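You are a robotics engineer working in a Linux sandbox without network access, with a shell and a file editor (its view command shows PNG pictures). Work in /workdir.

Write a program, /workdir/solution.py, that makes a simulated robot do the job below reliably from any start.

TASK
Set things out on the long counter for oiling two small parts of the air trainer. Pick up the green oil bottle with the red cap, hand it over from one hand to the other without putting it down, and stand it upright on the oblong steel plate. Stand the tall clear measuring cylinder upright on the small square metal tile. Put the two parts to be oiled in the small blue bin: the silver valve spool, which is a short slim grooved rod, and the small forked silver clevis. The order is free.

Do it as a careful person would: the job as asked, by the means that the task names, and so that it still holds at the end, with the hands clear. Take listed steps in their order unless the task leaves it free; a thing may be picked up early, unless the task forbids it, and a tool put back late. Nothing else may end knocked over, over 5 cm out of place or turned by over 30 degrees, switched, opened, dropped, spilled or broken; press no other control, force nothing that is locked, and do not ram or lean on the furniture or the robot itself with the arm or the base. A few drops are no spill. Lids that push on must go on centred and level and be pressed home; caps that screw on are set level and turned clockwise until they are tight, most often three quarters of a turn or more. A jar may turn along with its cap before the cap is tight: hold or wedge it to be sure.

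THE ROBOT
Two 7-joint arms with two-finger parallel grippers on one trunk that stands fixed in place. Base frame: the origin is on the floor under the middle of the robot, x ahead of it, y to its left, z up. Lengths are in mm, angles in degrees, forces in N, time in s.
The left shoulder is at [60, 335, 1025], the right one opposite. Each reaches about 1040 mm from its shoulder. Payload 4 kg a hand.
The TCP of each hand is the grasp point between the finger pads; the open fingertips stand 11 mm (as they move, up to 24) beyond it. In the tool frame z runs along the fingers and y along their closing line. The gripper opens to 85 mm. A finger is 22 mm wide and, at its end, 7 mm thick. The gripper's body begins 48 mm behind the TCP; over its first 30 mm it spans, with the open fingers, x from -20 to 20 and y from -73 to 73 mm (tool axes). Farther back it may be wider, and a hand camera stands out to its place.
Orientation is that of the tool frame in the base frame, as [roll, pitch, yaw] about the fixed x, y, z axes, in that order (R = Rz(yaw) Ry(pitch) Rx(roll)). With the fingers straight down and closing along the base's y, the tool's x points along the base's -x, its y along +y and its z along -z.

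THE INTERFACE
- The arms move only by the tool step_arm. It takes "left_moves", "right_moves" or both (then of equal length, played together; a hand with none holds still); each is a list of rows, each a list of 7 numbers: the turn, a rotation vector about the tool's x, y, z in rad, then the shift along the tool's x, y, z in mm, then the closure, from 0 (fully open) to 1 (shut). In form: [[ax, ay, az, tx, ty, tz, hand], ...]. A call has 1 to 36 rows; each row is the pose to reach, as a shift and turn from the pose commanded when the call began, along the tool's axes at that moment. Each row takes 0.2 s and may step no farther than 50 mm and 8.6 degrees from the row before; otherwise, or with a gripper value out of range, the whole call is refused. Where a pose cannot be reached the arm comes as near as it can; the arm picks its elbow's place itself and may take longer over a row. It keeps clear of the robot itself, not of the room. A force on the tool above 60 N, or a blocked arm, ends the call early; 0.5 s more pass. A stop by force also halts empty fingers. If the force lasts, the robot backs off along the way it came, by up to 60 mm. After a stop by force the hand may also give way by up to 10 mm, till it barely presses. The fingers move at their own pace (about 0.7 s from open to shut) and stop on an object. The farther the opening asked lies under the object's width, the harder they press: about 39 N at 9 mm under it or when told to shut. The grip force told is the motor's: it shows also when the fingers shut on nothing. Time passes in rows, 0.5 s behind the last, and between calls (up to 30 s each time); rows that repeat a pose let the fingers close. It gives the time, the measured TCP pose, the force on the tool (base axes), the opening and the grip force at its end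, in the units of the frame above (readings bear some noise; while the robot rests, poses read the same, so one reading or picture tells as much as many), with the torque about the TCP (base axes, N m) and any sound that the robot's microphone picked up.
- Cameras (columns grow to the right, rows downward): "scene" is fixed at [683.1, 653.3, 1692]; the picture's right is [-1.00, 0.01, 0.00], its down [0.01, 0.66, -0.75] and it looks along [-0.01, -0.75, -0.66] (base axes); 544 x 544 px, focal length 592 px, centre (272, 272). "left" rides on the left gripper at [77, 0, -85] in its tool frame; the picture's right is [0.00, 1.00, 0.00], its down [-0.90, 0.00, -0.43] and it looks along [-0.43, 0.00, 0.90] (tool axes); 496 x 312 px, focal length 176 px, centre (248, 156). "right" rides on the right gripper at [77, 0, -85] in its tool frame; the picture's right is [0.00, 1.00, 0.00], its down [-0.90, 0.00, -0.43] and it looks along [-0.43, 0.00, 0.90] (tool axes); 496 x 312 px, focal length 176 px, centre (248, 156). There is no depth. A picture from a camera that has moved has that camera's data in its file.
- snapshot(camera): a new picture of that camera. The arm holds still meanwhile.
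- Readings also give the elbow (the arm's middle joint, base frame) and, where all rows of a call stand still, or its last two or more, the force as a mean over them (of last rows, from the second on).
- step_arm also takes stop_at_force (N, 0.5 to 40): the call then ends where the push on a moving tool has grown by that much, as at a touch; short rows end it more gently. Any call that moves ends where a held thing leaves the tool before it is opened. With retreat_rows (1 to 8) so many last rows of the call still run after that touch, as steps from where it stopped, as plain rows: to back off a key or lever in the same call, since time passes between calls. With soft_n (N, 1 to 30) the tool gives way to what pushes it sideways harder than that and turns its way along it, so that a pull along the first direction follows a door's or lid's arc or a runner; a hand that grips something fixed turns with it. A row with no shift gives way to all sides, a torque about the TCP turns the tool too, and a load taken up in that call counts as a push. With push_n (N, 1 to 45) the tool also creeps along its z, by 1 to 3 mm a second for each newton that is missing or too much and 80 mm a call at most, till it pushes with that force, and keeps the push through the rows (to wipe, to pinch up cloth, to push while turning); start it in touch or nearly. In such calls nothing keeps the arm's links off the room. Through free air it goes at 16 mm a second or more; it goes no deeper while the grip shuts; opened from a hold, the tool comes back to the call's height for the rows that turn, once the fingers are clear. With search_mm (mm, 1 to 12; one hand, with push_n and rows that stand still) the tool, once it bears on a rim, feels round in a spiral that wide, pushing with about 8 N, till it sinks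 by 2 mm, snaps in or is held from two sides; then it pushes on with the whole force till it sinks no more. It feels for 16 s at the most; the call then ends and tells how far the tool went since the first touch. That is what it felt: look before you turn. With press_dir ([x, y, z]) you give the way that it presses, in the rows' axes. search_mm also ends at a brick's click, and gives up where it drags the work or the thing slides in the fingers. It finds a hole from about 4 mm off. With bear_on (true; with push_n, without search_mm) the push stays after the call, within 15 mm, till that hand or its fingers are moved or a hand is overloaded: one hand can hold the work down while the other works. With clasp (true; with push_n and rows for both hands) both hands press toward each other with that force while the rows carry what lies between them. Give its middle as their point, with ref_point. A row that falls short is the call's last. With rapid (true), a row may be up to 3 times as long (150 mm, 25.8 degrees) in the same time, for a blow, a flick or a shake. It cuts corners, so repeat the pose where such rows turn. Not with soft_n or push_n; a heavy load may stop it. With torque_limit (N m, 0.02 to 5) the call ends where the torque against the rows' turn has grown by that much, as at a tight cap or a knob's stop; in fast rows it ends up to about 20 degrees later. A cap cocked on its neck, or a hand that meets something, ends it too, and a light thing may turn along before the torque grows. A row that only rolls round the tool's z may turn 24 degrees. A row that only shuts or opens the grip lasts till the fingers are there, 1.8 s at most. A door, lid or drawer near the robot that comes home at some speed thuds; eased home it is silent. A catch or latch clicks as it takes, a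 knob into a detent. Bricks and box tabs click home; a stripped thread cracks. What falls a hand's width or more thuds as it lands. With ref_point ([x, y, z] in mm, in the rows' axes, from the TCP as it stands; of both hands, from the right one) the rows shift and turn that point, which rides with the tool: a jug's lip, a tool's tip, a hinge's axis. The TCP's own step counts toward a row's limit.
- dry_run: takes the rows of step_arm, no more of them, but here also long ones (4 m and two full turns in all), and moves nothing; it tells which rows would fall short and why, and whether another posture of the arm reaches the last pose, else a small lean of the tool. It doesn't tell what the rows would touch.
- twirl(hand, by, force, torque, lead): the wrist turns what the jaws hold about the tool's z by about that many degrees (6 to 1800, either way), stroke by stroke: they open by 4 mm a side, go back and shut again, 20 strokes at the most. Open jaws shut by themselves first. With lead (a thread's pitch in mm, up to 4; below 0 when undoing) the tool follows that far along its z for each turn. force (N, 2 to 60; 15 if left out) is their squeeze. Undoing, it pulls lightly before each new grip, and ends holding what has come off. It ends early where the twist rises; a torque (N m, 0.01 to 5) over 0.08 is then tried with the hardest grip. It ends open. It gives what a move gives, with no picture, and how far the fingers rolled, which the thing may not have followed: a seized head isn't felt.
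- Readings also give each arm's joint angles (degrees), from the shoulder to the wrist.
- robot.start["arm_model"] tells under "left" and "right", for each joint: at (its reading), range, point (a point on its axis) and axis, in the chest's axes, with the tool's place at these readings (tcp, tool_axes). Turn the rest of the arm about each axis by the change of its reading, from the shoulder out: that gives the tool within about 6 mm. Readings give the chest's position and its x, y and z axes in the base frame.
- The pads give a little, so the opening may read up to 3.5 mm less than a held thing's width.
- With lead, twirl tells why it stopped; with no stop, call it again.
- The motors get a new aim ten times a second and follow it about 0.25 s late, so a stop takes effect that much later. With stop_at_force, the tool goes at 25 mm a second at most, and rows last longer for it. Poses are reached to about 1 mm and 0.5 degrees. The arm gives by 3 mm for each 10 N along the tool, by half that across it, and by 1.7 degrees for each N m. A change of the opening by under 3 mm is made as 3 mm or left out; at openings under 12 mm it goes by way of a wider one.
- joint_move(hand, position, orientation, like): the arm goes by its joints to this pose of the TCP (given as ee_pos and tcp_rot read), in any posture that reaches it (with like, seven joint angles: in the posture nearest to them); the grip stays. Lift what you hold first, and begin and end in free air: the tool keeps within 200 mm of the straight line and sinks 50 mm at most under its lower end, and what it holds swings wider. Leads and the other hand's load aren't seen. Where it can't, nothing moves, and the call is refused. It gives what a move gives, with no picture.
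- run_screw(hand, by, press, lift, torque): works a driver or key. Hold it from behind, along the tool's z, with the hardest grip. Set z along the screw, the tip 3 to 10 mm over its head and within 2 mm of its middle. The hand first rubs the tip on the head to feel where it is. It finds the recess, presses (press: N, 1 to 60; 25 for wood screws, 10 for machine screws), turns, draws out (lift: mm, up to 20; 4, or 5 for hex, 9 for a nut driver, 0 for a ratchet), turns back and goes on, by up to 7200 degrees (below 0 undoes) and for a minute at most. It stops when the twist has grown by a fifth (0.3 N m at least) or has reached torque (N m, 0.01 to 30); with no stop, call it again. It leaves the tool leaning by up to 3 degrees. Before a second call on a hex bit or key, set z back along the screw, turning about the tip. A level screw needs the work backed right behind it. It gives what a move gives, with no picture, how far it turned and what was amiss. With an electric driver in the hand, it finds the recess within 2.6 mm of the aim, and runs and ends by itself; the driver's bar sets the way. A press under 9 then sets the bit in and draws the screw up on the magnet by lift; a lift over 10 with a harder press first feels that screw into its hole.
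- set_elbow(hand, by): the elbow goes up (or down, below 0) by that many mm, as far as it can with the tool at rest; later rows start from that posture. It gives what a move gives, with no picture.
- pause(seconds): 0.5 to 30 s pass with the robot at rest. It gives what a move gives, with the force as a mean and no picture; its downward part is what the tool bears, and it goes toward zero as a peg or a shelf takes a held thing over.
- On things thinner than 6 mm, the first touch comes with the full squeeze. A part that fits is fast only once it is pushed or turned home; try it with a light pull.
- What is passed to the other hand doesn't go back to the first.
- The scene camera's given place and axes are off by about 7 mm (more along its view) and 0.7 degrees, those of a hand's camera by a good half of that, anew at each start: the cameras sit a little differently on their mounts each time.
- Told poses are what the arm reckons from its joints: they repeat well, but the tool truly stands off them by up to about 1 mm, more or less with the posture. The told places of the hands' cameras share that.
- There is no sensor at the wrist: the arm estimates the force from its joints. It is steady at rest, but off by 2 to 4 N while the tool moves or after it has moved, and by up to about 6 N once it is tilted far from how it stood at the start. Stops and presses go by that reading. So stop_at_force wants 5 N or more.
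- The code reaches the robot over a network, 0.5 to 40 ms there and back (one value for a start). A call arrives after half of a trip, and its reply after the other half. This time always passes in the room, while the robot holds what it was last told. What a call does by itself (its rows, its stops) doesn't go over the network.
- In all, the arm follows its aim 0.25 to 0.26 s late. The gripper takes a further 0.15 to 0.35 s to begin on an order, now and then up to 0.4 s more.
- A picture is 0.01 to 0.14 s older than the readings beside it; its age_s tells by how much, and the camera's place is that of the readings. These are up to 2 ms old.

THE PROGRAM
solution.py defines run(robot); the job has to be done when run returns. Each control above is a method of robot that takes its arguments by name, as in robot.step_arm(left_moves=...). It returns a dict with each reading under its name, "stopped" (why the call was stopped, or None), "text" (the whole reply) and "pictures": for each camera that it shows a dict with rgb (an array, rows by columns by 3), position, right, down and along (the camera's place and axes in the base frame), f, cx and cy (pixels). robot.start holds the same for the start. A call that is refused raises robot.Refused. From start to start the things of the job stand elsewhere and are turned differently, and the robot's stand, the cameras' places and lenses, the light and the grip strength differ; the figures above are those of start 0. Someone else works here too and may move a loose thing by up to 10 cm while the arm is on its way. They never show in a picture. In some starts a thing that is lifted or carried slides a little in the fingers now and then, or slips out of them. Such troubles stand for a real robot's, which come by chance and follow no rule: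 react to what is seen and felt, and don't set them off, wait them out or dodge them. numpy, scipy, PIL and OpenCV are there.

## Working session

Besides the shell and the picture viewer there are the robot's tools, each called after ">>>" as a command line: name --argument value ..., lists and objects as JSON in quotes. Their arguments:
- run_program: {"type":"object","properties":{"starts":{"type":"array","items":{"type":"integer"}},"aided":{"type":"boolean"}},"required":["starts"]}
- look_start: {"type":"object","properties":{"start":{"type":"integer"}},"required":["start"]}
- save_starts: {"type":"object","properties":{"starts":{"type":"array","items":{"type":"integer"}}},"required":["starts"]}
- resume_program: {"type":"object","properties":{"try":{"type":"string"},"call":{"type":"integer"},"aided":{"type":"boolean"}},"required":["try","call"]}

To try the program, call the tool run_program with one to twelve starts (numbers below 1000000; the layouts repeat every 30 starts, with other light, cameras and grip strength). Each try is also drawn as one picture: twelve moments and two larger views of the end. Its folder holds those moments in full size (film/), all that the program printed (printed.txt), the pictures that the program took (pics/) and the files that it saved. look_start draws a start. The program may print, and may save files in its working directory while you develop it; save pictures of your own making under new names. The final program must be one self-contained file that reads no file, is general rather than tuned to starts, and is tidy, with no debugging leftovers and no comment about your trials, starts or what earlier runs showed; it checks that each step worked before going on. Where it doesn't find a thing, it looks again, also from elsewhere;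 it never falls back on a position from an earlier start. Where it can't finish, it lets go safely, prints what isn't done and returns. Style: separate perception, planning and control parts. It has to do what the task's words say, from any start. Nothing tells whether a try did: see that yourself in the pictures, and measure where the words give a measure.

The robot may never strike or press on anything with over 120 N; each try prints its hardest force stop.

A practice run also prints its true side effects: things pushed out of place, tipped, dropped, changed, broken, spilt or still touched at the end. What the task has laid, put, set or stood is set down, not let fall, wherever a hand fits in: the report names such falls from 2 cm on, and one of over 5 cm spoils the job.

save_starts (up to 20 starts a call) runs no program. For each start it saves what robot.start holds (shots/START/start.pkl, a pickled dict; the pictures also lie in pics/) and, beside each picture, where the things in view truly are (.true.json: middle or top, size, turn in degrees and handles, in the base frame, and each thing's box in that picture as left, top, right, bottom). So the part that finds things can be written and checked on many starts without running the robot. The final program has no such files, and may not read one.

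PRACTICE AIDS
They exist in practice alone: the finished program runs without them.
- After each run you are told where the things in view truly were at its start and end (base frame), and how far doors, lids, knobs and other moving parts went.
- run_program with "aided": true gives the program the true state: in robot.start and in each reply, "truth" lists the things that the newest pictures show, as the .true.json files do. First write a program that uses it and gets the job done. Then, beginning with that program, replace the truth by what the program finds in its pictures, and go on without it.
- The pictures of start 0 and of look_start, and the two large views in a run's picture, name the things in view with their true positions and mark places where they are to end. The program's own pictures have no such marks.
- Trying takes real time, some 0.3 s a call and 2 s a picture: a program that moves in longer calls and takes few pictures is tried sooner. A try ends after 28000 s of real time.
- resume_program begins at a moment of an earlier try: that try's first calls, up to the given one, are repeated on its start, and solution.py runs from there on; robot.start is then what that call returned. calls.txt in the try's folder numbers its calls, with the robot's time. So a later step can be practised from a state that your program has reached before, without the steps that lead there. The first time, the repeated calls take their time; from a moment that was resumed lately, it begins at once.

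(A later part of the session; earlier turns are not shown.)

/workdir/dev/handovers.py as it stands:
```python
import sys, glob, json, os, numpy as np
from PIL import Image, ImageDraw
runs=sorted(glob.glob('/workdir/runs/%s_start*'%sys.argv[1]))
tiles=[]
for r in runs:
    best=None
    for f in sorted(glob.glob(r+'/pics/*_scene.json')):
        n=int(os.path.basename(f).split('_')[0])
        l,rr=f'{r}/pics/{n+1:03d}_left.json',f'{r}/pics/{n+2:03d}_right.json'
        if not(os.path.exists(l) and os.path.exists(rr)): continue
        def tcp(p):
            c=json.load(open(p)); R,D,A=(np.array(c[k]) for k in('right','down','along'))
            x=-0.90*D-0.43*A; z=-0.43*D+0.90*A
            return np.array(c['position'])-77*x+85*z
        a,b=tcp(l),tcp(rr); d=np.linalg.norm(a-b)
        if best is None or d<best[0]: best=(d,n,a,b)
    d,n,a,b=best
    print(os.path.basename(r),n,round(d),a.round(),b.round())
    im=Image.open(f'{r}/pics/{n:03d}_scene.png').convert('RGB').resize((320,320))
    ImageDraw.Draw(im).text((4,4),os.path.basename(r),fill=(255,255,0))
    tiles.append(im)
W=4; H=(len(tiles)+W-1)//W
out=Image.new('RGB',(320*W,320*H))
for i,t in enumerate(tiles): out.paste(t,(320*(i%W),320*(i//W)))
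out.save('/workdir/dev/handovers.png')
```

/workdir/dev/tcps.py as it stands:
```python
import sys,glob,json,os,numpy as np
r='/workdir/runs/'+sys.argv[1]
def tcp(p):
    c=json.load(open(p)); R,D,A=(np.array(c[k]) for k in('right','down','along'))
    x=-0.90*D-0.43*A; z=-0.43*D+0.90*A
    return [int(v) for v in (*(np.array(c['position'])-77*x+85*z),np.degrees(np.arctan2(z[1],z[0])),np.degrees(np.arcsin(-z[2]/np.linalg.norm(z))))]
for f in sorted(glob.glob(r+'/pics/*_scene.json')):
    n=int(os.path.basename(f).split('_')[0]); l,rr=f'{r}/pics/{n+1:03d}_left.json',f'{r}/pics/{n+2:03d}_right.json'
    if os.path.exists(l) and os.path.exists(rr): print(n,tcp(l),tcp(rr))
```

View /workdir/dev/handovers.png

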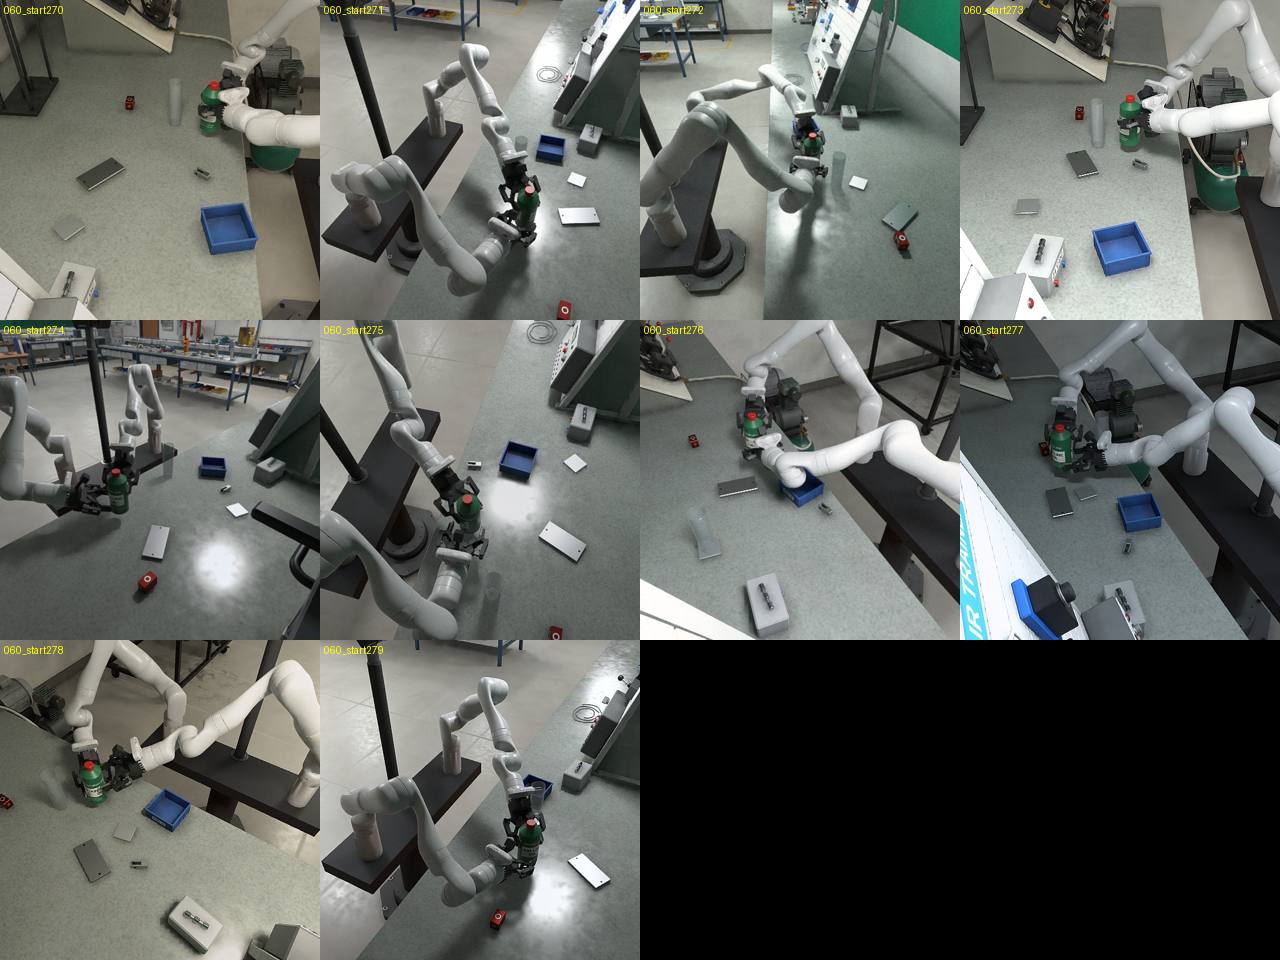

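>>> run_program --starts '[280,281,282,283,284,285,286,287,288,289]' --aided false

```text
start 280: the program ran to its end; ended at 346 s after 317 calls; force stops 0; side effects: none; picture: runs/062_start280/film.png
truly, at the start (base frame, mm): air tool oil can middle [794.0, -535.0, 985.0], turned -152.0 degrees; steel slide plate middle [833.0, -169.0, 906.0], turned 12.0 degrees; measuring cylinder middle [552.0, -162.0, 985.0], turned 170.0 degrees; polished metal tile middle [696.0, -79.0, 904.0], turned -93.0 degrees; valve spool middle [880.0, 270.0, 983.0], turned -90.0 degrees; bin blue top [584.0, 86.0, 903.0], turned 157.0 degrees; rod clevis middle [707.0, -318.0, 910.0], turned -28.0 degrees; parts bin middle [584.0, 86.0, 925.0], turned 157.0 degrees
truly, at the end (base frame, mm): air tool oil can middle [832.0, -168.0, 997.0], turned -94.0 degrees; steel slide plate middle [833.0, -169.0, 906.0], turned 12.0 degrees; measuring cylinder middle [696.0, -79.0, 994.0], turned -178.0 degrees; polished metal tile middle [696.0, -79.0, 904.0], turned -93.0 degrees; valve spool middle [577.0, 66.0, 911.0], turned -23.0 degrees; bin blue top [584.0, 86.0, 903.0], turned 157.0 degrees; rod clevis middle [585.0, 85.0, 913.0], turned -22.0 degrees; counter reset button middle [703.0, 420.0, 1108.0], slid to -0.0 (shut 0.0, open 5.0); relay box stop button middle [703.0, 475.0, 1108.0], slid to -0.0 (shut 0.0, open 5.0); relay box start button middle [703.0, 530.0, 1108.0], slid to -0.0 (shut 0.0, open 5.0); relay box power switch middle [709.0, 610.0, 1148.0], turned to 0.0 degrees (shut 0.0, open 90.0)
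truly, parts that move: counter reset button slides from 0 (shut) to 5 (open) mm: -0 at the start, -0 to -0 on the way, -0 at the end; relay box stop button slides from 0 (shut) to 5 (open) mm: -0 at the start, -0 to -0 on the way, -0 at the end; relay box start button slides from 0 (shut) to 5 (open) mm: -0 at the start, -0 to -0 on the way, -0 at the end; relay box power switch turns from 0 (shut) to 90 (open) degrees: 0 at the start, 0 to 0 on the way, 0 at the end; air trainer valve lever turns from -28 (shut) to 28 (open) degrees: -28 at the start, -28 to -28 on the way, -28 at the end
Planning anew: the clevis isn't where it was.

start 281: the program ran to its end; ended at 355 s after 318 calls; force stops 0; side effects: none; picture: runs/062_start281/film.png
truly, at the start (base frame, mm): air tool oil can middle [698.0, -484.0, 985.0], turned 2.0 degrees; steel slide plate middle [888.0, 63.0, 906.0], turned 82.0 degrees; measuring cylinder middle [524.0, -334.0, 985.0], turned -85.0 degrees; polished metal tile middle [789.0, -173.0, 904.0], turned -141.0 degrees; valve spool middle [930.0, 320.0, 983.0], turned -90.0 degrees; bin blue top [662.0, 215.0, 903.0], turned -145.0 degrees; rod clevis middle [640.0, -135.0, 910.0], turned -47.0 degrees; parts bin middle [662.0, 215.0, 925.0], turned -145.0 degrees
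truly, at the end (base frame, mm): air tool oil can middle [889.0, 64.0, 997.0], turned 118.0 degrees; steel slide plate middle [888.0, 63.0, 906.0], turned 82.0 degrees; measuring cylinder middle [787.0, -171.0, 994.0], turned -77.0 degrees; polished metal tile middle [789.0, -173.0, 904.0], turned -141.0 degrees; valve spool middle [647.0, 202.0, 911.0], turned -55.0 degrees; bin blue top [660.0, 214.0, 903.0], turned -145.0 degrees; rod clevis middle [675.0, 219.0, 913.0], turned -12.0 degrees; counter reset button middle [753.0, 470.0, 1108.0], slid to -0.0 (shut 0.0, open 5.0)
truly, parts that move: counter reset button slides from 0 (shut) to 5 (open) mm: -0 at the start, -0 to -0 on the way, -0 at the end; relay box stop button slides from 0 (shut) to 5 (open) mm: -0 at the start, -0 to -0 on the way, -0 at the end; relay box start button slides from 0 (shut) to 5 (open) mm: -0 at the start, -0 to -0 on the way, -0 at the end
Planning anew: the load has slid too far in the right hand.

start 282: the program ran to its end; ended at 328 s after 314 calls; force stops 0; side effects: none; picture: runs/062_start282/film.png
truly, at the start (base frame, mm): air tool oil can middle [489.0, -401.0, 985.0], turned -20.0 degrees; steel slide plate middle [835.0, -37.0, 906.0], turned 141.0 degrees; measuring cylinder middle [508.0, -97.0, 985.0], turned -42.0 degrees; polished metal tile middle [681.0, 25.0, 904.0], turned 70.0 degrees; valve spool middle [780.0, 208.0, 983.0], turned -90.0 degrees; bin blue top [480.0, 157.0, 903.0], turned -37.0 degrees; rod clevis middle [660.0, -239.0, 910.0], turned -73.0 degrees; parts bin middle [480.0, 157.0, 925.0], turned -37.0 degrees; power supply box middle [776.0, 208.0, 937.0], turned -98.0 degrees
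truly, at the end (base frame, mm): air tool oil can middle [836.0, -37.0, 997.0], turned -62.0 degrees; steel slide plate middle [835.0, -37.0, 906.0], turned 141.0 degrees; measuring cylinder middle [682.0, 26.0, 994.0], turned -47.0 degrees; polished metal tile middle [681.0, 25.0, 904.0], turned 70.0 degrees; valve spool middle [465.0, 133.0, 911.0], turned -37.0 degrees; bin blue top [481.0, 156.0, 903.0], turned -37.0 degrees; rod clevis middle [488.0, 171.0, 913.0], turned -82.0 degrees; counter reset button middle [703.0, 470.0, 1108.0], slid to -0.0 (shut 0.0, open 5.0); relay box stop button middle [703.0, 525.0, 1108.0], slid to -0.0 (shut 0.0, open 5.0); parts bin middle [481.0, 156.0, 925.0], turned -37.0 degrees; relay box start button middle [703.0, 580.0, 1108.0], slid to -0.0 (shut 0.0, open 5.0)
truly, parts that move: counter reset button slides from 0 (shut) to 5 (open) mm: -0 at the start, -0 to -0 on the way, -0 at the end; relay box stop button slides from 0 (shut) to 5 (open) mm: -0 at the start, -0 to -0 on the way, -0 at the end; relay box start button slides from 0 (shut) to 5 (open) mm: -0 at the start, -0 to -0 on the way, -0 at the end; fourth cupboard left door turns from 0 (shut) to 100 (open) degrees: 0 at the start, 0 to 0 on the way, 0 at the end

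start 283: the program ran to its end; ended at 339 s after 309 calls; force stops 0; side effects: none; picture: runs/062_start283/film.png
truly, at the start (base frame, mm): air tool oil can middle [643.0, -292.0, 985.0], turned -6.0 degrees; steel slide plate middle [746.0, -81.0, 906.0], turned -19.0 degrees; measuring cylinder middle [556.0, -356.0, 985.0], turned 174.0 degrees; polished metal tile middle [843.0, 55.0, 904.0], turned 162.0 degrees; valve spool middle [905.0, 320.0, 983.0], turned -90.0 degrees; bin blue top [456.0, 120.0, 903.0], turned 0.0 degrees; rod clevis middle [465.0, -18.0, 910.0], turned -83.0 degrees; parts bin middle [456.0, 120.0, 925.0], turned 0.0 degrees
truly, at the end (base frame, mm): air tool oil can middle [747.0, -81.0, 997.0], turned -151.0 degrees; steel slide plate middle [746.0, -81.0, 906.0], turned -19.0 degrees; measuring cylinder middle [842.0, 57.0, 994.0], turned -180.0 degrees; polished metal tile middle [843.0, 55.0, 904.0], turned 162.0 degrees; valve spool middle [455.0, 115.0, 911.0], turned -45.0 degrees; bin blue top [456.0, 120.0, 903.0], turned 0.0 degrees; rod clevis middle [469.0, 130.0, 913.0], turned -45.0 degrees; counter reset button middle [703.0, 470.0, 1108.0], slid to -0.0 (shut 0.0, open 5.0); relay box stop button middle [703.0, 525.0, 1108.0], slid to -0.0 (shut 0.0, open 5.0); relay box start button middle [703.0, 580.0, 1108.0], slid to -0.0 (shut 0.0, open 5.0); parts bin middle [456.0, 120.0, 925.0], turned 0.0 degrees
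truly, parts that move: counter reset button slides from 0 (shut) to 5 (open) mm: -0 at the start, -0 to -0 on the way, -0 at the end; relay box stop button slides from 0 (shut) to 5 (open) mm: -0 at the start, -0 to -0 on the way, -0 at the end; relay box start button slides from 0 (shut) to 5 (open) mm: -0 at the start, -0 to -0 on the way, -0 at the end; drop weight latch handle turns from 0 (shut) to 90 (open) degrees: 0 at the start, 0 to 0 on the way, 0 at the end; fourth cupboard left door turns from 0 (shut) to 100 (open) degrees: 0 at the start, 0 to 0 on the way, 0 at the end

start 284: the program ran to its end; ended at 356 s after 289 calls; force stops 0; side effects: none; picture: runs/062_start284/film.png
truly, at the start (base frame, mm): air tool oil can middle [460.0, -188.0, 985.0], turned 24.0 degrees; steel slide plate middle [866.0, -238.0, 906.0], turned 68.0 degrees; measuring cylinder middle [680.0, -330.0, 985.0], turned -34.0 degrees; polished metal tile middle [834.0, 30.0, 904.0], turned 14.0 degrees; valve spool middle [728.0, 320.0, 983.0], turned -90.0 degrees; bin blue top [660.0, 150.0, 903.0], turned -28.0 degrees; rod clevis middle [518.0, 106.0, 910.0], turned 81.0 degrees; parts bin middle [660.0, 150.0, 925.0], turned -27.0 degrees
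truly, at the end (base frame, mm): air tool oil can middle [865.0, -238.0, 997.0], turned -21.0 degrees; steel slide plate middle [866.0, -238.0, 906.0], turned 68.0 degrees; measuring cylinder middle [834.0, 30.0, 994.0], turned -30.0 degrees; polished metal tile middle [834.0, 30.0, 904.0], turned 14.0 degrees; valve spool middle [652.0, 130.0, 911.0], turned -28.0 degrees; bin blue top [660.0, 150.0, 903.0], turned -28.0 degrees; rod clevis middle [672.0, 160.0, 913.0], turned 17.0 degrees; counter reset button middle [703.0, 470.0, 1108.0], slid to -0.0 (shut 0.0, open 5.0); relay box stop button middle [703.0, 525.0, 1108.0], slid to -0.0 (shut 0.0, open 5.0); relay box start button middle [703.0, 580.0, 1108.0], slid to -0.0 (shut 0.0, open 5.0)
truly, parts that move: counter reset button slides from 0 (shut) to 5 (open) mm: -0 at the start, -0 to -0 on the way, -0 at the end; relay box stop button slides from 0 (shut) to 5 (open) mm: -0 at the start, -0 to -0 on the way, -0 at the end; relay box start button slides from 0 (shut) to 5 (open) mm: -0 at the start, -0 to -0 on the way, -0 at the end; fourth cupboard left door turns from 0 (shut) to 100 (open) degrees: 0 at the start, 0 to 0 on the way, 0 at the end

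start 285: the program ran to its end; ended at 328 s after 293 calls; force stops 0; side effects: none; picture: runs/062_start285/film.png
truly, at the start (base frame, mm): air tool oil can middle [659.0, -400.0, 985.0], turned -89.0 degrees; steel slide plate middle [855.0, -279.0, 906.0], turned 134.0 degrees; measuring cylinder middle [696.0, -232.0, 985.0], turned -45.0 degrees; polished metal tile middle [537.0, 51.0, 904.0], turned 13.0 degrees; valve spool middle [780.0, 191.0, 983.0], turned -90.0 degrees; bin blue top [775.0, 25.0, 903.0], turned 27.0 degrees; rod clevis middle [543.0, -206.0, 910.0], turned 133.0 degrees
truly, at the end (base frame, mm): air tool oil can middle [856.0, -277.0, 997.0], turned -161.0 degrees; steel slide plate middle [855.0, -279.0, 906.0], turned 134.0 degrees; measuring cylinder middle [538.0, 51.0, 994.0], turned -44.0 degrees; polished metal tile middle [537.0, 51.0, 904.0], turned 13.0 degrees; valve spool middle [759.0, 8.0, 911.0], turned -62.0 degrees; bin blue top [775.0, 24.0, 903.0], turned 27.0 degrees; rod clevis middle [796.0, 34.0, 913.0], turned 119.0 degrees; relay box stop button middle [703.0, 475.0, 1108.0], slid to -0.0 (shut 0.0, open 5.0); relay box start button middle [703.0, 530.0, 1108.0], slid to -0.0 (shut 0.0, open 5.0)
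truly, parts that move: counter reset button slides from 0 (shut) to 5 (open) mm: -0 at the start, -0 to -0 on the way, -0 at the end; relay box stop button slides from 0 (shut) to 5 (open) mm: -0 at the start, -0 to -0 on the way, -0 at the end; relay box start button slides from 0 (shut) to 5 (open) mm: -0 at the start, -0 to -0 on the way, -0 at the end; fourth cupboard right door turns from 0 (shut) to 100 (open) degrees: 0 at the start, 0 to 0 on the way, 0 at the end

start 286: the program ran to its end; ended at 349 s after 319 calls; force stops 0; side effects: none; picture: runs/062_start286/film.png
truly, at the start (base frame, mm): air tool oil can middle [456.0, -273.0, 985.0], turned 18.0 degrees; steel slide plate middle [888.0, -71.0, 906.0], turned -132.0 degrees; measuring cylinder middle [628.0, -194.0, 985.0], turned 55.0 degrees; polished metal tile middle [512.0, 59.0, 904.0], turned -62.0 degrees; valve spool middle [780.0, 324.0, 983.0], turned -90.0 degrees; bin blue top [577.0, 267.0, 903.0], turned -163.0 degrees; rod clevis middle [688.0, 81.0, 910.0], turned 107.0 degrees; parts bin middle [577.0, 267.0, 925.0], turned -163.0 degrees
truly, at the end (base frame, mm): air tool oil can middle [887.0, -70.0, 997.0], turned -37.0 degrees; steel slide plate middle [888.0, -71.0, 906.0], turned -132.0 degrees; measuring cylinder middle [511.0, 58.0, 994.0], turned 29.0 degrees; polished metal tile middle [512.0, 59.0, 904.0], turned -62.0 degrees; valve spool middle [570.0, 289.0, 911.0], turned -163.0 degrees; bin blue top [577.0, 267.0, 903.0], turned -163.0 degrees; rod clevis middle [585.0, 251.0, 913.0], turned 152.0 degrees; counter reset button middle [703.0, 520.0, 1108.0], slid to -0.0 (shut 0.0, open 5.0); parts bin middle [577.0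, 267.0, 925.0], turned -163.0 degrees; relay box stop button middle [703.0, 575.0, 1108.0], slid to -0.0 (shut 0.0, open 5.0); relay box start button middle [703.0, 630.0, 1108.0], slid to -0.0 (shut 0.0, open 5.0)
truly, parts that move: counter reset button slides from 0 (shut) to 5 (open) mm: -0 at the start, -0 to -0 on the way, -0 at the end; relay box stop button slides from 0 (shut) to 5 (open) mm: -0 at the start, -0 to -0 on the way, -0 at the end; relay box start button slides from 0 (shut) to 5 (open) mm: -0 at the start, -0 to -0 on the way, -0 at the end; air motor lever turns from -28 (shut) to 28 (open) degrees: 0 at the start, 0 to 0 on the way, 0 at the end; fourth cupboard left door turns from 0 (shut) to 100 (open) degrees: 0 at the start, 0 to 0 on the way, 0 at the end

start 287: the program ran to its end; ended at 344 s after 320 calls; force stops 0; side effects: none; picture: runs/062_start287/film.png
truly, at the start (base frame, mm): air tool oil can middle [878.0, -279.0, 985.0], turned -65.0 degrees; steel slide plate middle [894.0, 74.0, 906.0], turned 151.0 degrees; measuring cylinder middle [639.0, -152.0, 985.0], turned 99.0 degrees; polished metal tile middle [665.0, -61.0, 904.0], turned -68.0 degrees; valve spool middle [820.0, 370.0, 983.0], turned -90.0 degrees; bin blue top [461.0, 68.0, 903.0], turned 75.0 degrees; rod clevis middle [647.0, 65.0, 910.0], turned -88.0 degrees; parts bin middle [461.0, 68.0, 925.0], turned 75.0 degrees
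truly, at the end (base frame, mm): air tool oil can middle [894.0, 75.0, 997.0], turned 23.0 degrees; steel slide plate middle [894.0, 74.0, 906.0], turned 151.0 degrees; measuring cylinder middle [665.0, -61.0, 994.0], turned 104.0 degrees; polished metal tile middle [665.0, -61.0, 904.0], turned -68.0 degrees; valve spool middle [467.0, 85.0, 911.0], turned -15.0 degrees; bin blue top [461.0, 68.0, 903.0], turned 75.0 degrees; rod clevis middle [460.0, 51.0, 913.0], turned -60.0 degrees; counter reset button middle [703.0, 520.0, 1108.0], slid to -0.0 (shut 0.0, open 5.0); relay box stop button middle [703.0, 575.0, 1108.0], slid to -0.0 (shut 0.0, open 5.0); relay box start button middle [703.0, 630.0, 1108.0], slid to -0.0 (shut 0.0, open 5.0)
truly, parts that move: counter reset button slides from 0 (shut) to 5 (open) mm: -0 at the start, -0 to -0 on the way, -0 at the end; relay box stop button slides from 0 (shut) to 5 (open) mm: -0 at the start, -0 to -0 on the way, -0 at the end; relay box start button slides from 0 (shut) to 5 (open) mm: -0 at the start, -0 to -0 on the way, -0 at the end; shock absorber rod slides from 0 (shut) to 23 (open) mm: -0 at the start, -0 to -0 on the way, -0 at the end
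Planning anew: the left hand has no hold of the spool.

start 288: the program ran to its end; ended at 424 s after 388 calls; force stops 0; side effects: none; picture: runs/062_start288/film.png
truly, at the start (base frame, mm): air tool oil can middle [738.0, -332.0, 985.0], turned 131.0 degrees; steel slide plate middle [649.0, -72.0, 906.0], turned 49.0 degrees; measuring cylinder middle [564.0, -379.0, 985.0], turned -175.0 degrees; polished metal tile middle [800.0, -47.0, 904.0], turned 161.0 degrees; valve spool middle [701.0, 270.0, 983.0], turned -90.0 degrees; bin blue top [577.0, 103.0, 903.0], turned 42.0 degrees; rod clevis middle [564.0, -189.0, 910.0], turned 107.0 degrees; parts bin middle [577.0, 103.0, 925.0], turned 42.0 degrees; power supply box middle [697.0, 270.0, 937.0], turned -98.0 degrees
truly, at the end (base frame, mm): air tool oil can middle [649.0, -73.0, 997.0], turned -102.0 degrees; steel slide plate middle [649.0, -72.0, 906.0], turned 49.0 degrees; measuring cylinder middle [800.0, -50.0, 994.0], turned -173.0 degrees; polished metal tile middle [800.0, -47.0, 904.0], turned 161.0 degrees; valve spool middle [592.0, 116.0, 911.0], turned -47.0 degrees; bin blue top [577.0, 103.0, 903.0], turned 42.0 degrees; rod clevis middle [567.0, 88.0, 913.0], turned 88.0 degrees; relay box stop button middle [703.0, 475.0, 1108.0], slid to -0.0 (shut 0.0, open 5.0); relay box start button middle [703.0, 530.0, 1108.0], slid to -0.0 (shut 0.0, open 5.0); relay box power switch middle [709.0, 610.0, 1148.0], turned to 0.0 degrees (shut 0.0, open 90.0)
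truly, parts that move: counter reset button slides from 0 (shut) to 5 (open) mm: -0 at the start, -0 to -0 on the way, -0 at the end; relay box stop button slides from 0 (shut) to 5 (open) mm: -0 at the start, -0 to -0 on the way, -0 at the end; relay box start button slides from 0 (shut) to 5 (open) mm: -0 at the start, -0 to -0 on the way, -0 at the end; relay box power switch turns from 0 (shut) to 90 (open) degrees: 0 at the start, 0 to 0 on the way, 0 at the end; fourth cupboard right door turns from 0 (shut) to 100 (open) degrees: 0 at the start, 0 to 0 on the way, 0 at the end; fourth cupboard left door turns from 0 (shut) to 100 (open) degrees: 0 at the start, 0 to 0 on the way, 0 at the end
Planning anew: the clevis isn't where it was.
Planning anew: the right hand has no hold of the bottle.

start 289: the program ran to its end; ended at 358 s after 312 calls; force stops 0; side effects: none; picture: runs/062_start289/film.png
truly, at the start (base frame, mm): air tool oil can middle [475.0, -435.0, 985.0], turned -52.0 degrees; steel slide plate middle [739.0, -118.0, 906.0], turned -175.0 degrees; measuring cylinder middle [710.0, -371.0, 985.0], turned -70.0 degrees; polished metal tile middle [750.0, 71.0, 904.0], turned -46.0 degrees; valve spool middle [780.0, 268.0, 983.0], turned -90.0 degrees; bin blue top [554.0, -71.0, 903.0], turned -86.0 degrees; rod clevis middle [582.0, -305.0, 910.0], turned 169.0 degrees; parts bin middle [554.0, -71.0, 925.0], turned -86.0 degrees
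truly, at the end (base frame, mm): air tool oil can middle [738.0, -116.0, 997.0], turned -71.0 degrees; steel slide plate middle [739.0, -118.0, 906.0], turned -175.0 degrees; measuring cylinder middle [752.0, 72.0, 994.0], turned -67.0 degrees; polished metal tile middle [750.0, 71.0, 904.0], turned -46.0 degrees; valve spool middle [553.0, -55.0, 911.0], turned -176.0 degrees; bin blue top [554.0, -71.0, 903.0], turned -86.0 degrees; rod clevis middle [560.0, -88.0, 913.0], turned 138.0 degrees; counter reset button middle [703.0, 470.0, 1108.0], slid to -0.0 (shut 0.0, open 5.0); relay box stop button middle [703.0, 525.0, 1108.0], slid to -0.0 (shut 0.0, open 5.0); relay box start button middle [703.0, 580.0, 1108.0], slid to -0.0 (shut 0.0, open 5.0)
truly, parts that move: counter reset button slides from 0 (shut) to 5 (open) mm: -0 at the start, -0 to -0 on the way, -0 at the end; relay box stop button slides from 0 (shut) to 5 (open) mm: -0 at the start, -0 to -0 on the way, -0 at the end; relay box start button slides from 0 (shut) to 5 (open) mm: -0 at the start, -0 to -0 on the way, -0 at the end; relay box power switch turns from 0 (shut) to 90 (open) degrees: 0 at the start, 0 to 0 on the way, 0 at the end; shock absorber rod slides from 0 (shut) to 23 (open) mm: -0 at the start, -0 to -0 on the way, -0 at the end; fourth cupboard right door turns from 0 (shut) to 100 (open) degrees: 0 at the start, 0 to 0 on the way, 0 at the end
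```

```bash
cd /workdir/dev; export OMP_NUM_THREADS=1 OPENBLAS_NUM_THREADS=1; python3 handovers.py 062; echo 288; python3 tcps.py 062_start288 | sed -n 1,90p | awk '{printf "%s | ", $0; if (NR%2==0) print ""}'; echo; echo 281; python3 tcps.py 062_start281 | sed -n 1,40p| awk '{printf "%s | ", $0; if (NR%2==0) print ""}'
```

```text
062_start280 92 73 [ 789.  -45. 1051.] [818. -60. 986.]
062_start281 169 55 [669. -43. 995.] [ 699.  -61. 1038.]
062_start282 127 55 [ 519. -358. 1038.] [ 504. -392.  997.]
062_start283 86 54 [591. -89. 995.] [ 581. -121. 1038.]
062_start284 146 71 [ 700. -180. 1063.] [ 699. -212.  999.]
062_start285 190 54 [ 640. -299. 1038.] [ 626. -330.  995.]
062_start286 134 55 [ 519. -239. 1039.] [ 514. -272.  996.]
062_start287 76 55 [794. -37. 995.] [ 821.  -60. 1038.]
062_start288 211 55 [ 624. -269.  996.] [ 640. -301. 1038.]
062_start289 149 55 [ 519. -239. 1038.] [ 512. -274.  996.]
288
25 [405, 245, 1210, -26, 48] [350, -500, 1230, 10, 54] | 29 [581, 41, 1164, -33, 42] [350, -500, 1230, 9, 54] | 
33 [570, -215, 1082, -47, 35] [350, -500, 1230, 9, 54] | 37 [519, -318, 1039, -54, 32] [350, -500, 1230, 9, 54] | 
41 [542, -353, 1014, -55, 31] [350, -500, 1230, 10, 54] | 49 [563, -377, 1022, -54, 32] [350, -500, 1230, 10, 54] | 
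53 [591, -339, 1057, -54, 31] [350, -500, 1230, 10, 54] | 57 [644, -263, 1057, -53, 31] [350, -500, 1230, 10, 54] | 
61 [699, -186, 1057, -51, 31] [350, -500, 1230, 10, 54] | 65 [747, -122, 1058, -50, 32] [350, -500, 1230, 10, 54] | 
69 [779, -76, 1056, -50, 31] [350, -500, 1230, 10, 54] | 73 [800, -47, 1057, -49, 31] [350, -500, 1230, 10, 54] | 
81 [752, 5, 1064, -49, 31] [350, -500, 1230, 10, 54] | 87 [667, -89, 1046, -62, 52] [350, -500, 1230, 9, 54] | 
91 [552, -155, 1008, -73, 69] [350, -500, 1230, 9, 54] | 95 [557, -171, 960, -74, 69] [350, -500, 1230, 10, 54] | 
99 [553, -154, 1009, -73, 70] [350, -500, 1230, 10, 54] | 106 [359, 379, 1230, -15, 55] [474, -729, 1102, -48, 42] | 
110 [359, 379, 1229, -15, 55] [670, -495, 1043, 0, 24] | 114 [359, 379, 1229, -15, 55] [664, -363, 1020, 22, 22] | 
118 [359, 379, 1229, -15, 55] [707, -345, 1000, 22, 22] | 125 [360, 379, 1229, -15, 55] [736, -333, 1016, 22, 21] | 
132 [359, 379, 1229, -15, 55] [724, -331, 1196, 27, 21] | 160 [360, 379, 1229, -15, 55] [483, -679, 1082, -41, 46] | 
164 [360, 379, 1229, -15, 55] [657, -488, 1036, -5, 27] | 168 [360, 379, 1229, -15, 55] [664, -356, 1019, 14, 22] | 
172 [360, 379, 1229, -15, 55] [710, -345, 1001, 14, 21] | 179 [360, 379, 1229, -15, 55] [740, -337, 1015, 13, 22] | 
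183 [360, 379, 1229, -15, 55] [715, -328, 1037, 26, 22] | 187 [360, 379, 1229, -15, 55] [654, -308, 1037, 57, 21] | 
191 [360, 379, 1229, -15, 55] [640, -300, 1038, 64, 21] | 195 [445, 221, 1178, -26, 41] [640, -300, 1038, 64, 21] | 
199 [665, 129, 1141, -18, 29] [640, -300, 1038, 64, 21] | 203 [666, -126, 1064, -46, 19] [639, -300, 1038, 64, 22] | 
207 [602, -227, 1011, -62, 18] [639, -301, 1038, 64, 22] | 211 [623, -268, 996, -62, 18] [639, -300, 1038, 64, 22] | 
219 [639, -298, 985, -62, 17] [606, -372, 1070, 64, 22] | 227 [639, -298, 985, -62, 17] [350, -500, 1230, 9, 55] | 
231 [600, -212, 986, -62, 17] [350, -500, 1230, 9, 55] | 235 [559, -127, 986, -62, 17] [350, -500, 1230, 9, 55] | 
239 [572, -119, 985, -50, 17] [350, -500, 1230, 9, 55] | 243 [592, -107, 985, -35, 17] [350, -500, 1230, 9, 55] | 
247 [606, -98, 991, -23, 18] [350, -500, 1230, 9, 55] | 251 [620, -90, 991, -12, 19] [350, -500, 1230, 9, 55] | 
255 [639, -78, 989, 2, 20] [350, -500, 1230, 9, 55] | 259 [648, -74, 990, 10, 21] [350, -500, 1230, 9, 55] | 
266 [570, -87, 983, 10, 21] [350, -500, 1230, 9, 55] | 271 [516, -413, 1014, -61, 31] [350, -500, 1230, 9, 55] | 
275 [491, -351, 1004, -81, 51] [350, -500, 1230, 9, 55] | 279 [529, -231, 1008, -77, 69] [350, -500, 1230, 9, 55] | 
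283 [533, -248, 961, -77, 70] [350, -500, 1230, 9, 55] | 290 [535, -261, 942, -76, 69] [350, -500, 1230, 9, 55] | 
294 [546, -133, 980, -78, 69] [350, -500, 1230, 9, 55] | 298 [557, -6, 981, -76, 69] [350, -500, 1230, 9, 55] | 
302 [558, 5, 981, -76, 69] [350, -500, 1230, 9, 55] | 306 [560, 4, 980, -77, 69] [350, -500, 1230, 9, 55] | 
310 [559, 16, 980, -78, 69] [350, -500, 1230, 9, 55] | 314 [561, 28, 980, -81, 69] [350, -500, 1230, 9, 55] | 
318 [562, 37, 981, -82, 70] [350, -500, 1230, 9, 55] | 322 [562, 49, 980, -84, 70] [350, -500, 1230, 9, 55] | 
326 [564, 60, 980, -87, 69] [350, -500, 1230, 9, 55] | 330 [565, 72, 981, -88, 70] [350, -500, 1230, 9, 55] | 
334 [567, 94, 980, -92, 69] [350, -500, 1230, 9, 55] | 340 [567, 94, 1006, -92, 70] [350, -500, 1230, 9, 55] | 
345 [631, 170, 1033, -67, 77] [350, -500, 1230, 9, 55] | 349 [683, 269, 1078, 0, 80] [350, -500, 1230, 9, 55] | 
353 [692, 268, 1029, 0, 79] [350, -500, 1230, 9, 55] | 360 [699, 268, 1009, -1, 79] [350, -500, 1230, 9, 55] | 
364 [611, 205, 974, 25, 85] [350, -500, 1230, 9, 55] | 368 [606, 183, 972, 29, 86] [350, -500, 1230, 9, 55] | 
372 [604, 172, 973, 27, 87] [350, -500, 1230, 9, 55] | 376 [602, 161, 973, 33, 87] [350, -500, 1230, 9, 55] | 
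380 [600, 149, 973, 24, 88] [350, -500, 1230, 9, 55] | 384 [596, 139, 973, 30, 88] [350, -500, 1230, 9, 55] | 
388 [593, 117, 973, 62, 89] [350, -500, 1230, 9, 55] | 394 [593, 117, 1011, 163, 89] [350, -500, 1230, 9, 55] | 
399 [360, 380, 1229, -15, 54] [350, -500, 1230, 9, 55] | 
281
25 [591, 201, 1146, -21, 48] [350, -500, 1229, 9, 54] | 29 [551, -173, 1063, -45, 35] [350, -500, 1229, 9, 54] | 
33 [479, -272, 1039, -55, 32] [350, -500, 1229, 9, 54] | 37 [505, -306, 1013, -55, 32] [351, -500, 1229, 9, 54] | 
45 [521, -331, 1024, -55, 32] [351, -500, 1229, 9, 54] | 49 [568, -301, 1044, -54, 31] [351, -500, 1229, 9, 54] | 
53 [637, -260, 1046, -52, 32] [351, -500, 1229, 9, 54] | 57 [716, -212, 1045, -50, 32] [351, -500, 1229, 9, 54] | 
61 [756, -187, 1044, -50, 31] [351, -500, 1229, 9, 54] | 65 [777, -173, 1046, -49, 32] [351, -500, 1229, 9, 54] | 
69 [785, -168, 1045, -49, 32] [350, -500, 1229, 9, 54] | 77 [737, -114, 1049, -49, 31] [351, -500, 1229, 9, 54] | 
84 [359, 380, 1229, -14, 55] [614, -507, 1124, -8, 36] | 88 [359, 380, 1229, -14, 55] [633, -437, 1020, -36, 21] | 
92 [359, 380, 1229, -14, 55] [671, -464, 1001, -36, 22] | 100 [359, 380, 1229, -14, 55] [697, -482, 1015, -36, 22] | 
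104 [359, 380, 1229, -14, 55] [697, -424, 1039, -24, 21] | 107 [359, 380, 1229, -14, 55] [697, -424, 1039, -24, 21] | 
114 [359, 380, 1229, -14, 55] [626, -392, 1070, -24, 21] | 117 [359, 380, 1229, -14, 55] [626, -392, 1071, -24, 21] | 
121 [359, 380, 1229, -14, 55] [637, -375, 1019, -38, 22] | 125 [359, 380, 1229, -14, 55] [672, -404, 1001, -38, 22] | 
132 [359, 380, 1229, -14, 55] [698, -424, 1015, -38, 22] | 136 [359, 380, 1229, -14, 55] [699, -367, 1037, -24, 22] | 
140 [359, 380, 1229, -14, 55] [698, -285, 1038, -4, 22] | 144 [359, 380, 1229, -14, 55] [700, -192, 1039, 18, 22] | 
148 [359, 380, 1229, -14, 55] [699, -132, 1037, 32, 21] | 152 [359, 380, 1229, -14, 55] [699, -61, 1037, 50, 21] | 
157 [563, 330, 1109, -3, 42] [699, -61, 1037, 50, 21] | 161 [551, 26, 1060, -31, 18] [699, -61, 1037, 50, 21] | 
165 [630, -18, 1010, -31, 18] [699, -61, 1037, 50, 21] | 169 [669, -42, 995, -31, 18] [699, -61, 1037, 50, 21] | 
177 [698, -60, 983, -31, 18] [648, -121, 1069, 49, 21] | 182 [698, -60, 983, -31, 18] [350, -499, 1229, 10, 54] | 
186 [773, -11, 986, -26, 18] [351, -499, 1229, 10, 54] | 190 [829, 27, 986, -21, 17] [351, -499, 1229, 10, 54] | 
194 [868, 51, 985, -19, 18] [351, -499, 1229, 10, 54] | 198 [886, 64, 985, -17, 17] [351, -499, 1229, 10, 54] | 
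205 [809, 89, 973, -17, 17] [350, -499, 1229, 10, 54] | 210 [684, 5, 1005, -29, 44] [350, -499, 1229, 10, 54] | 
```

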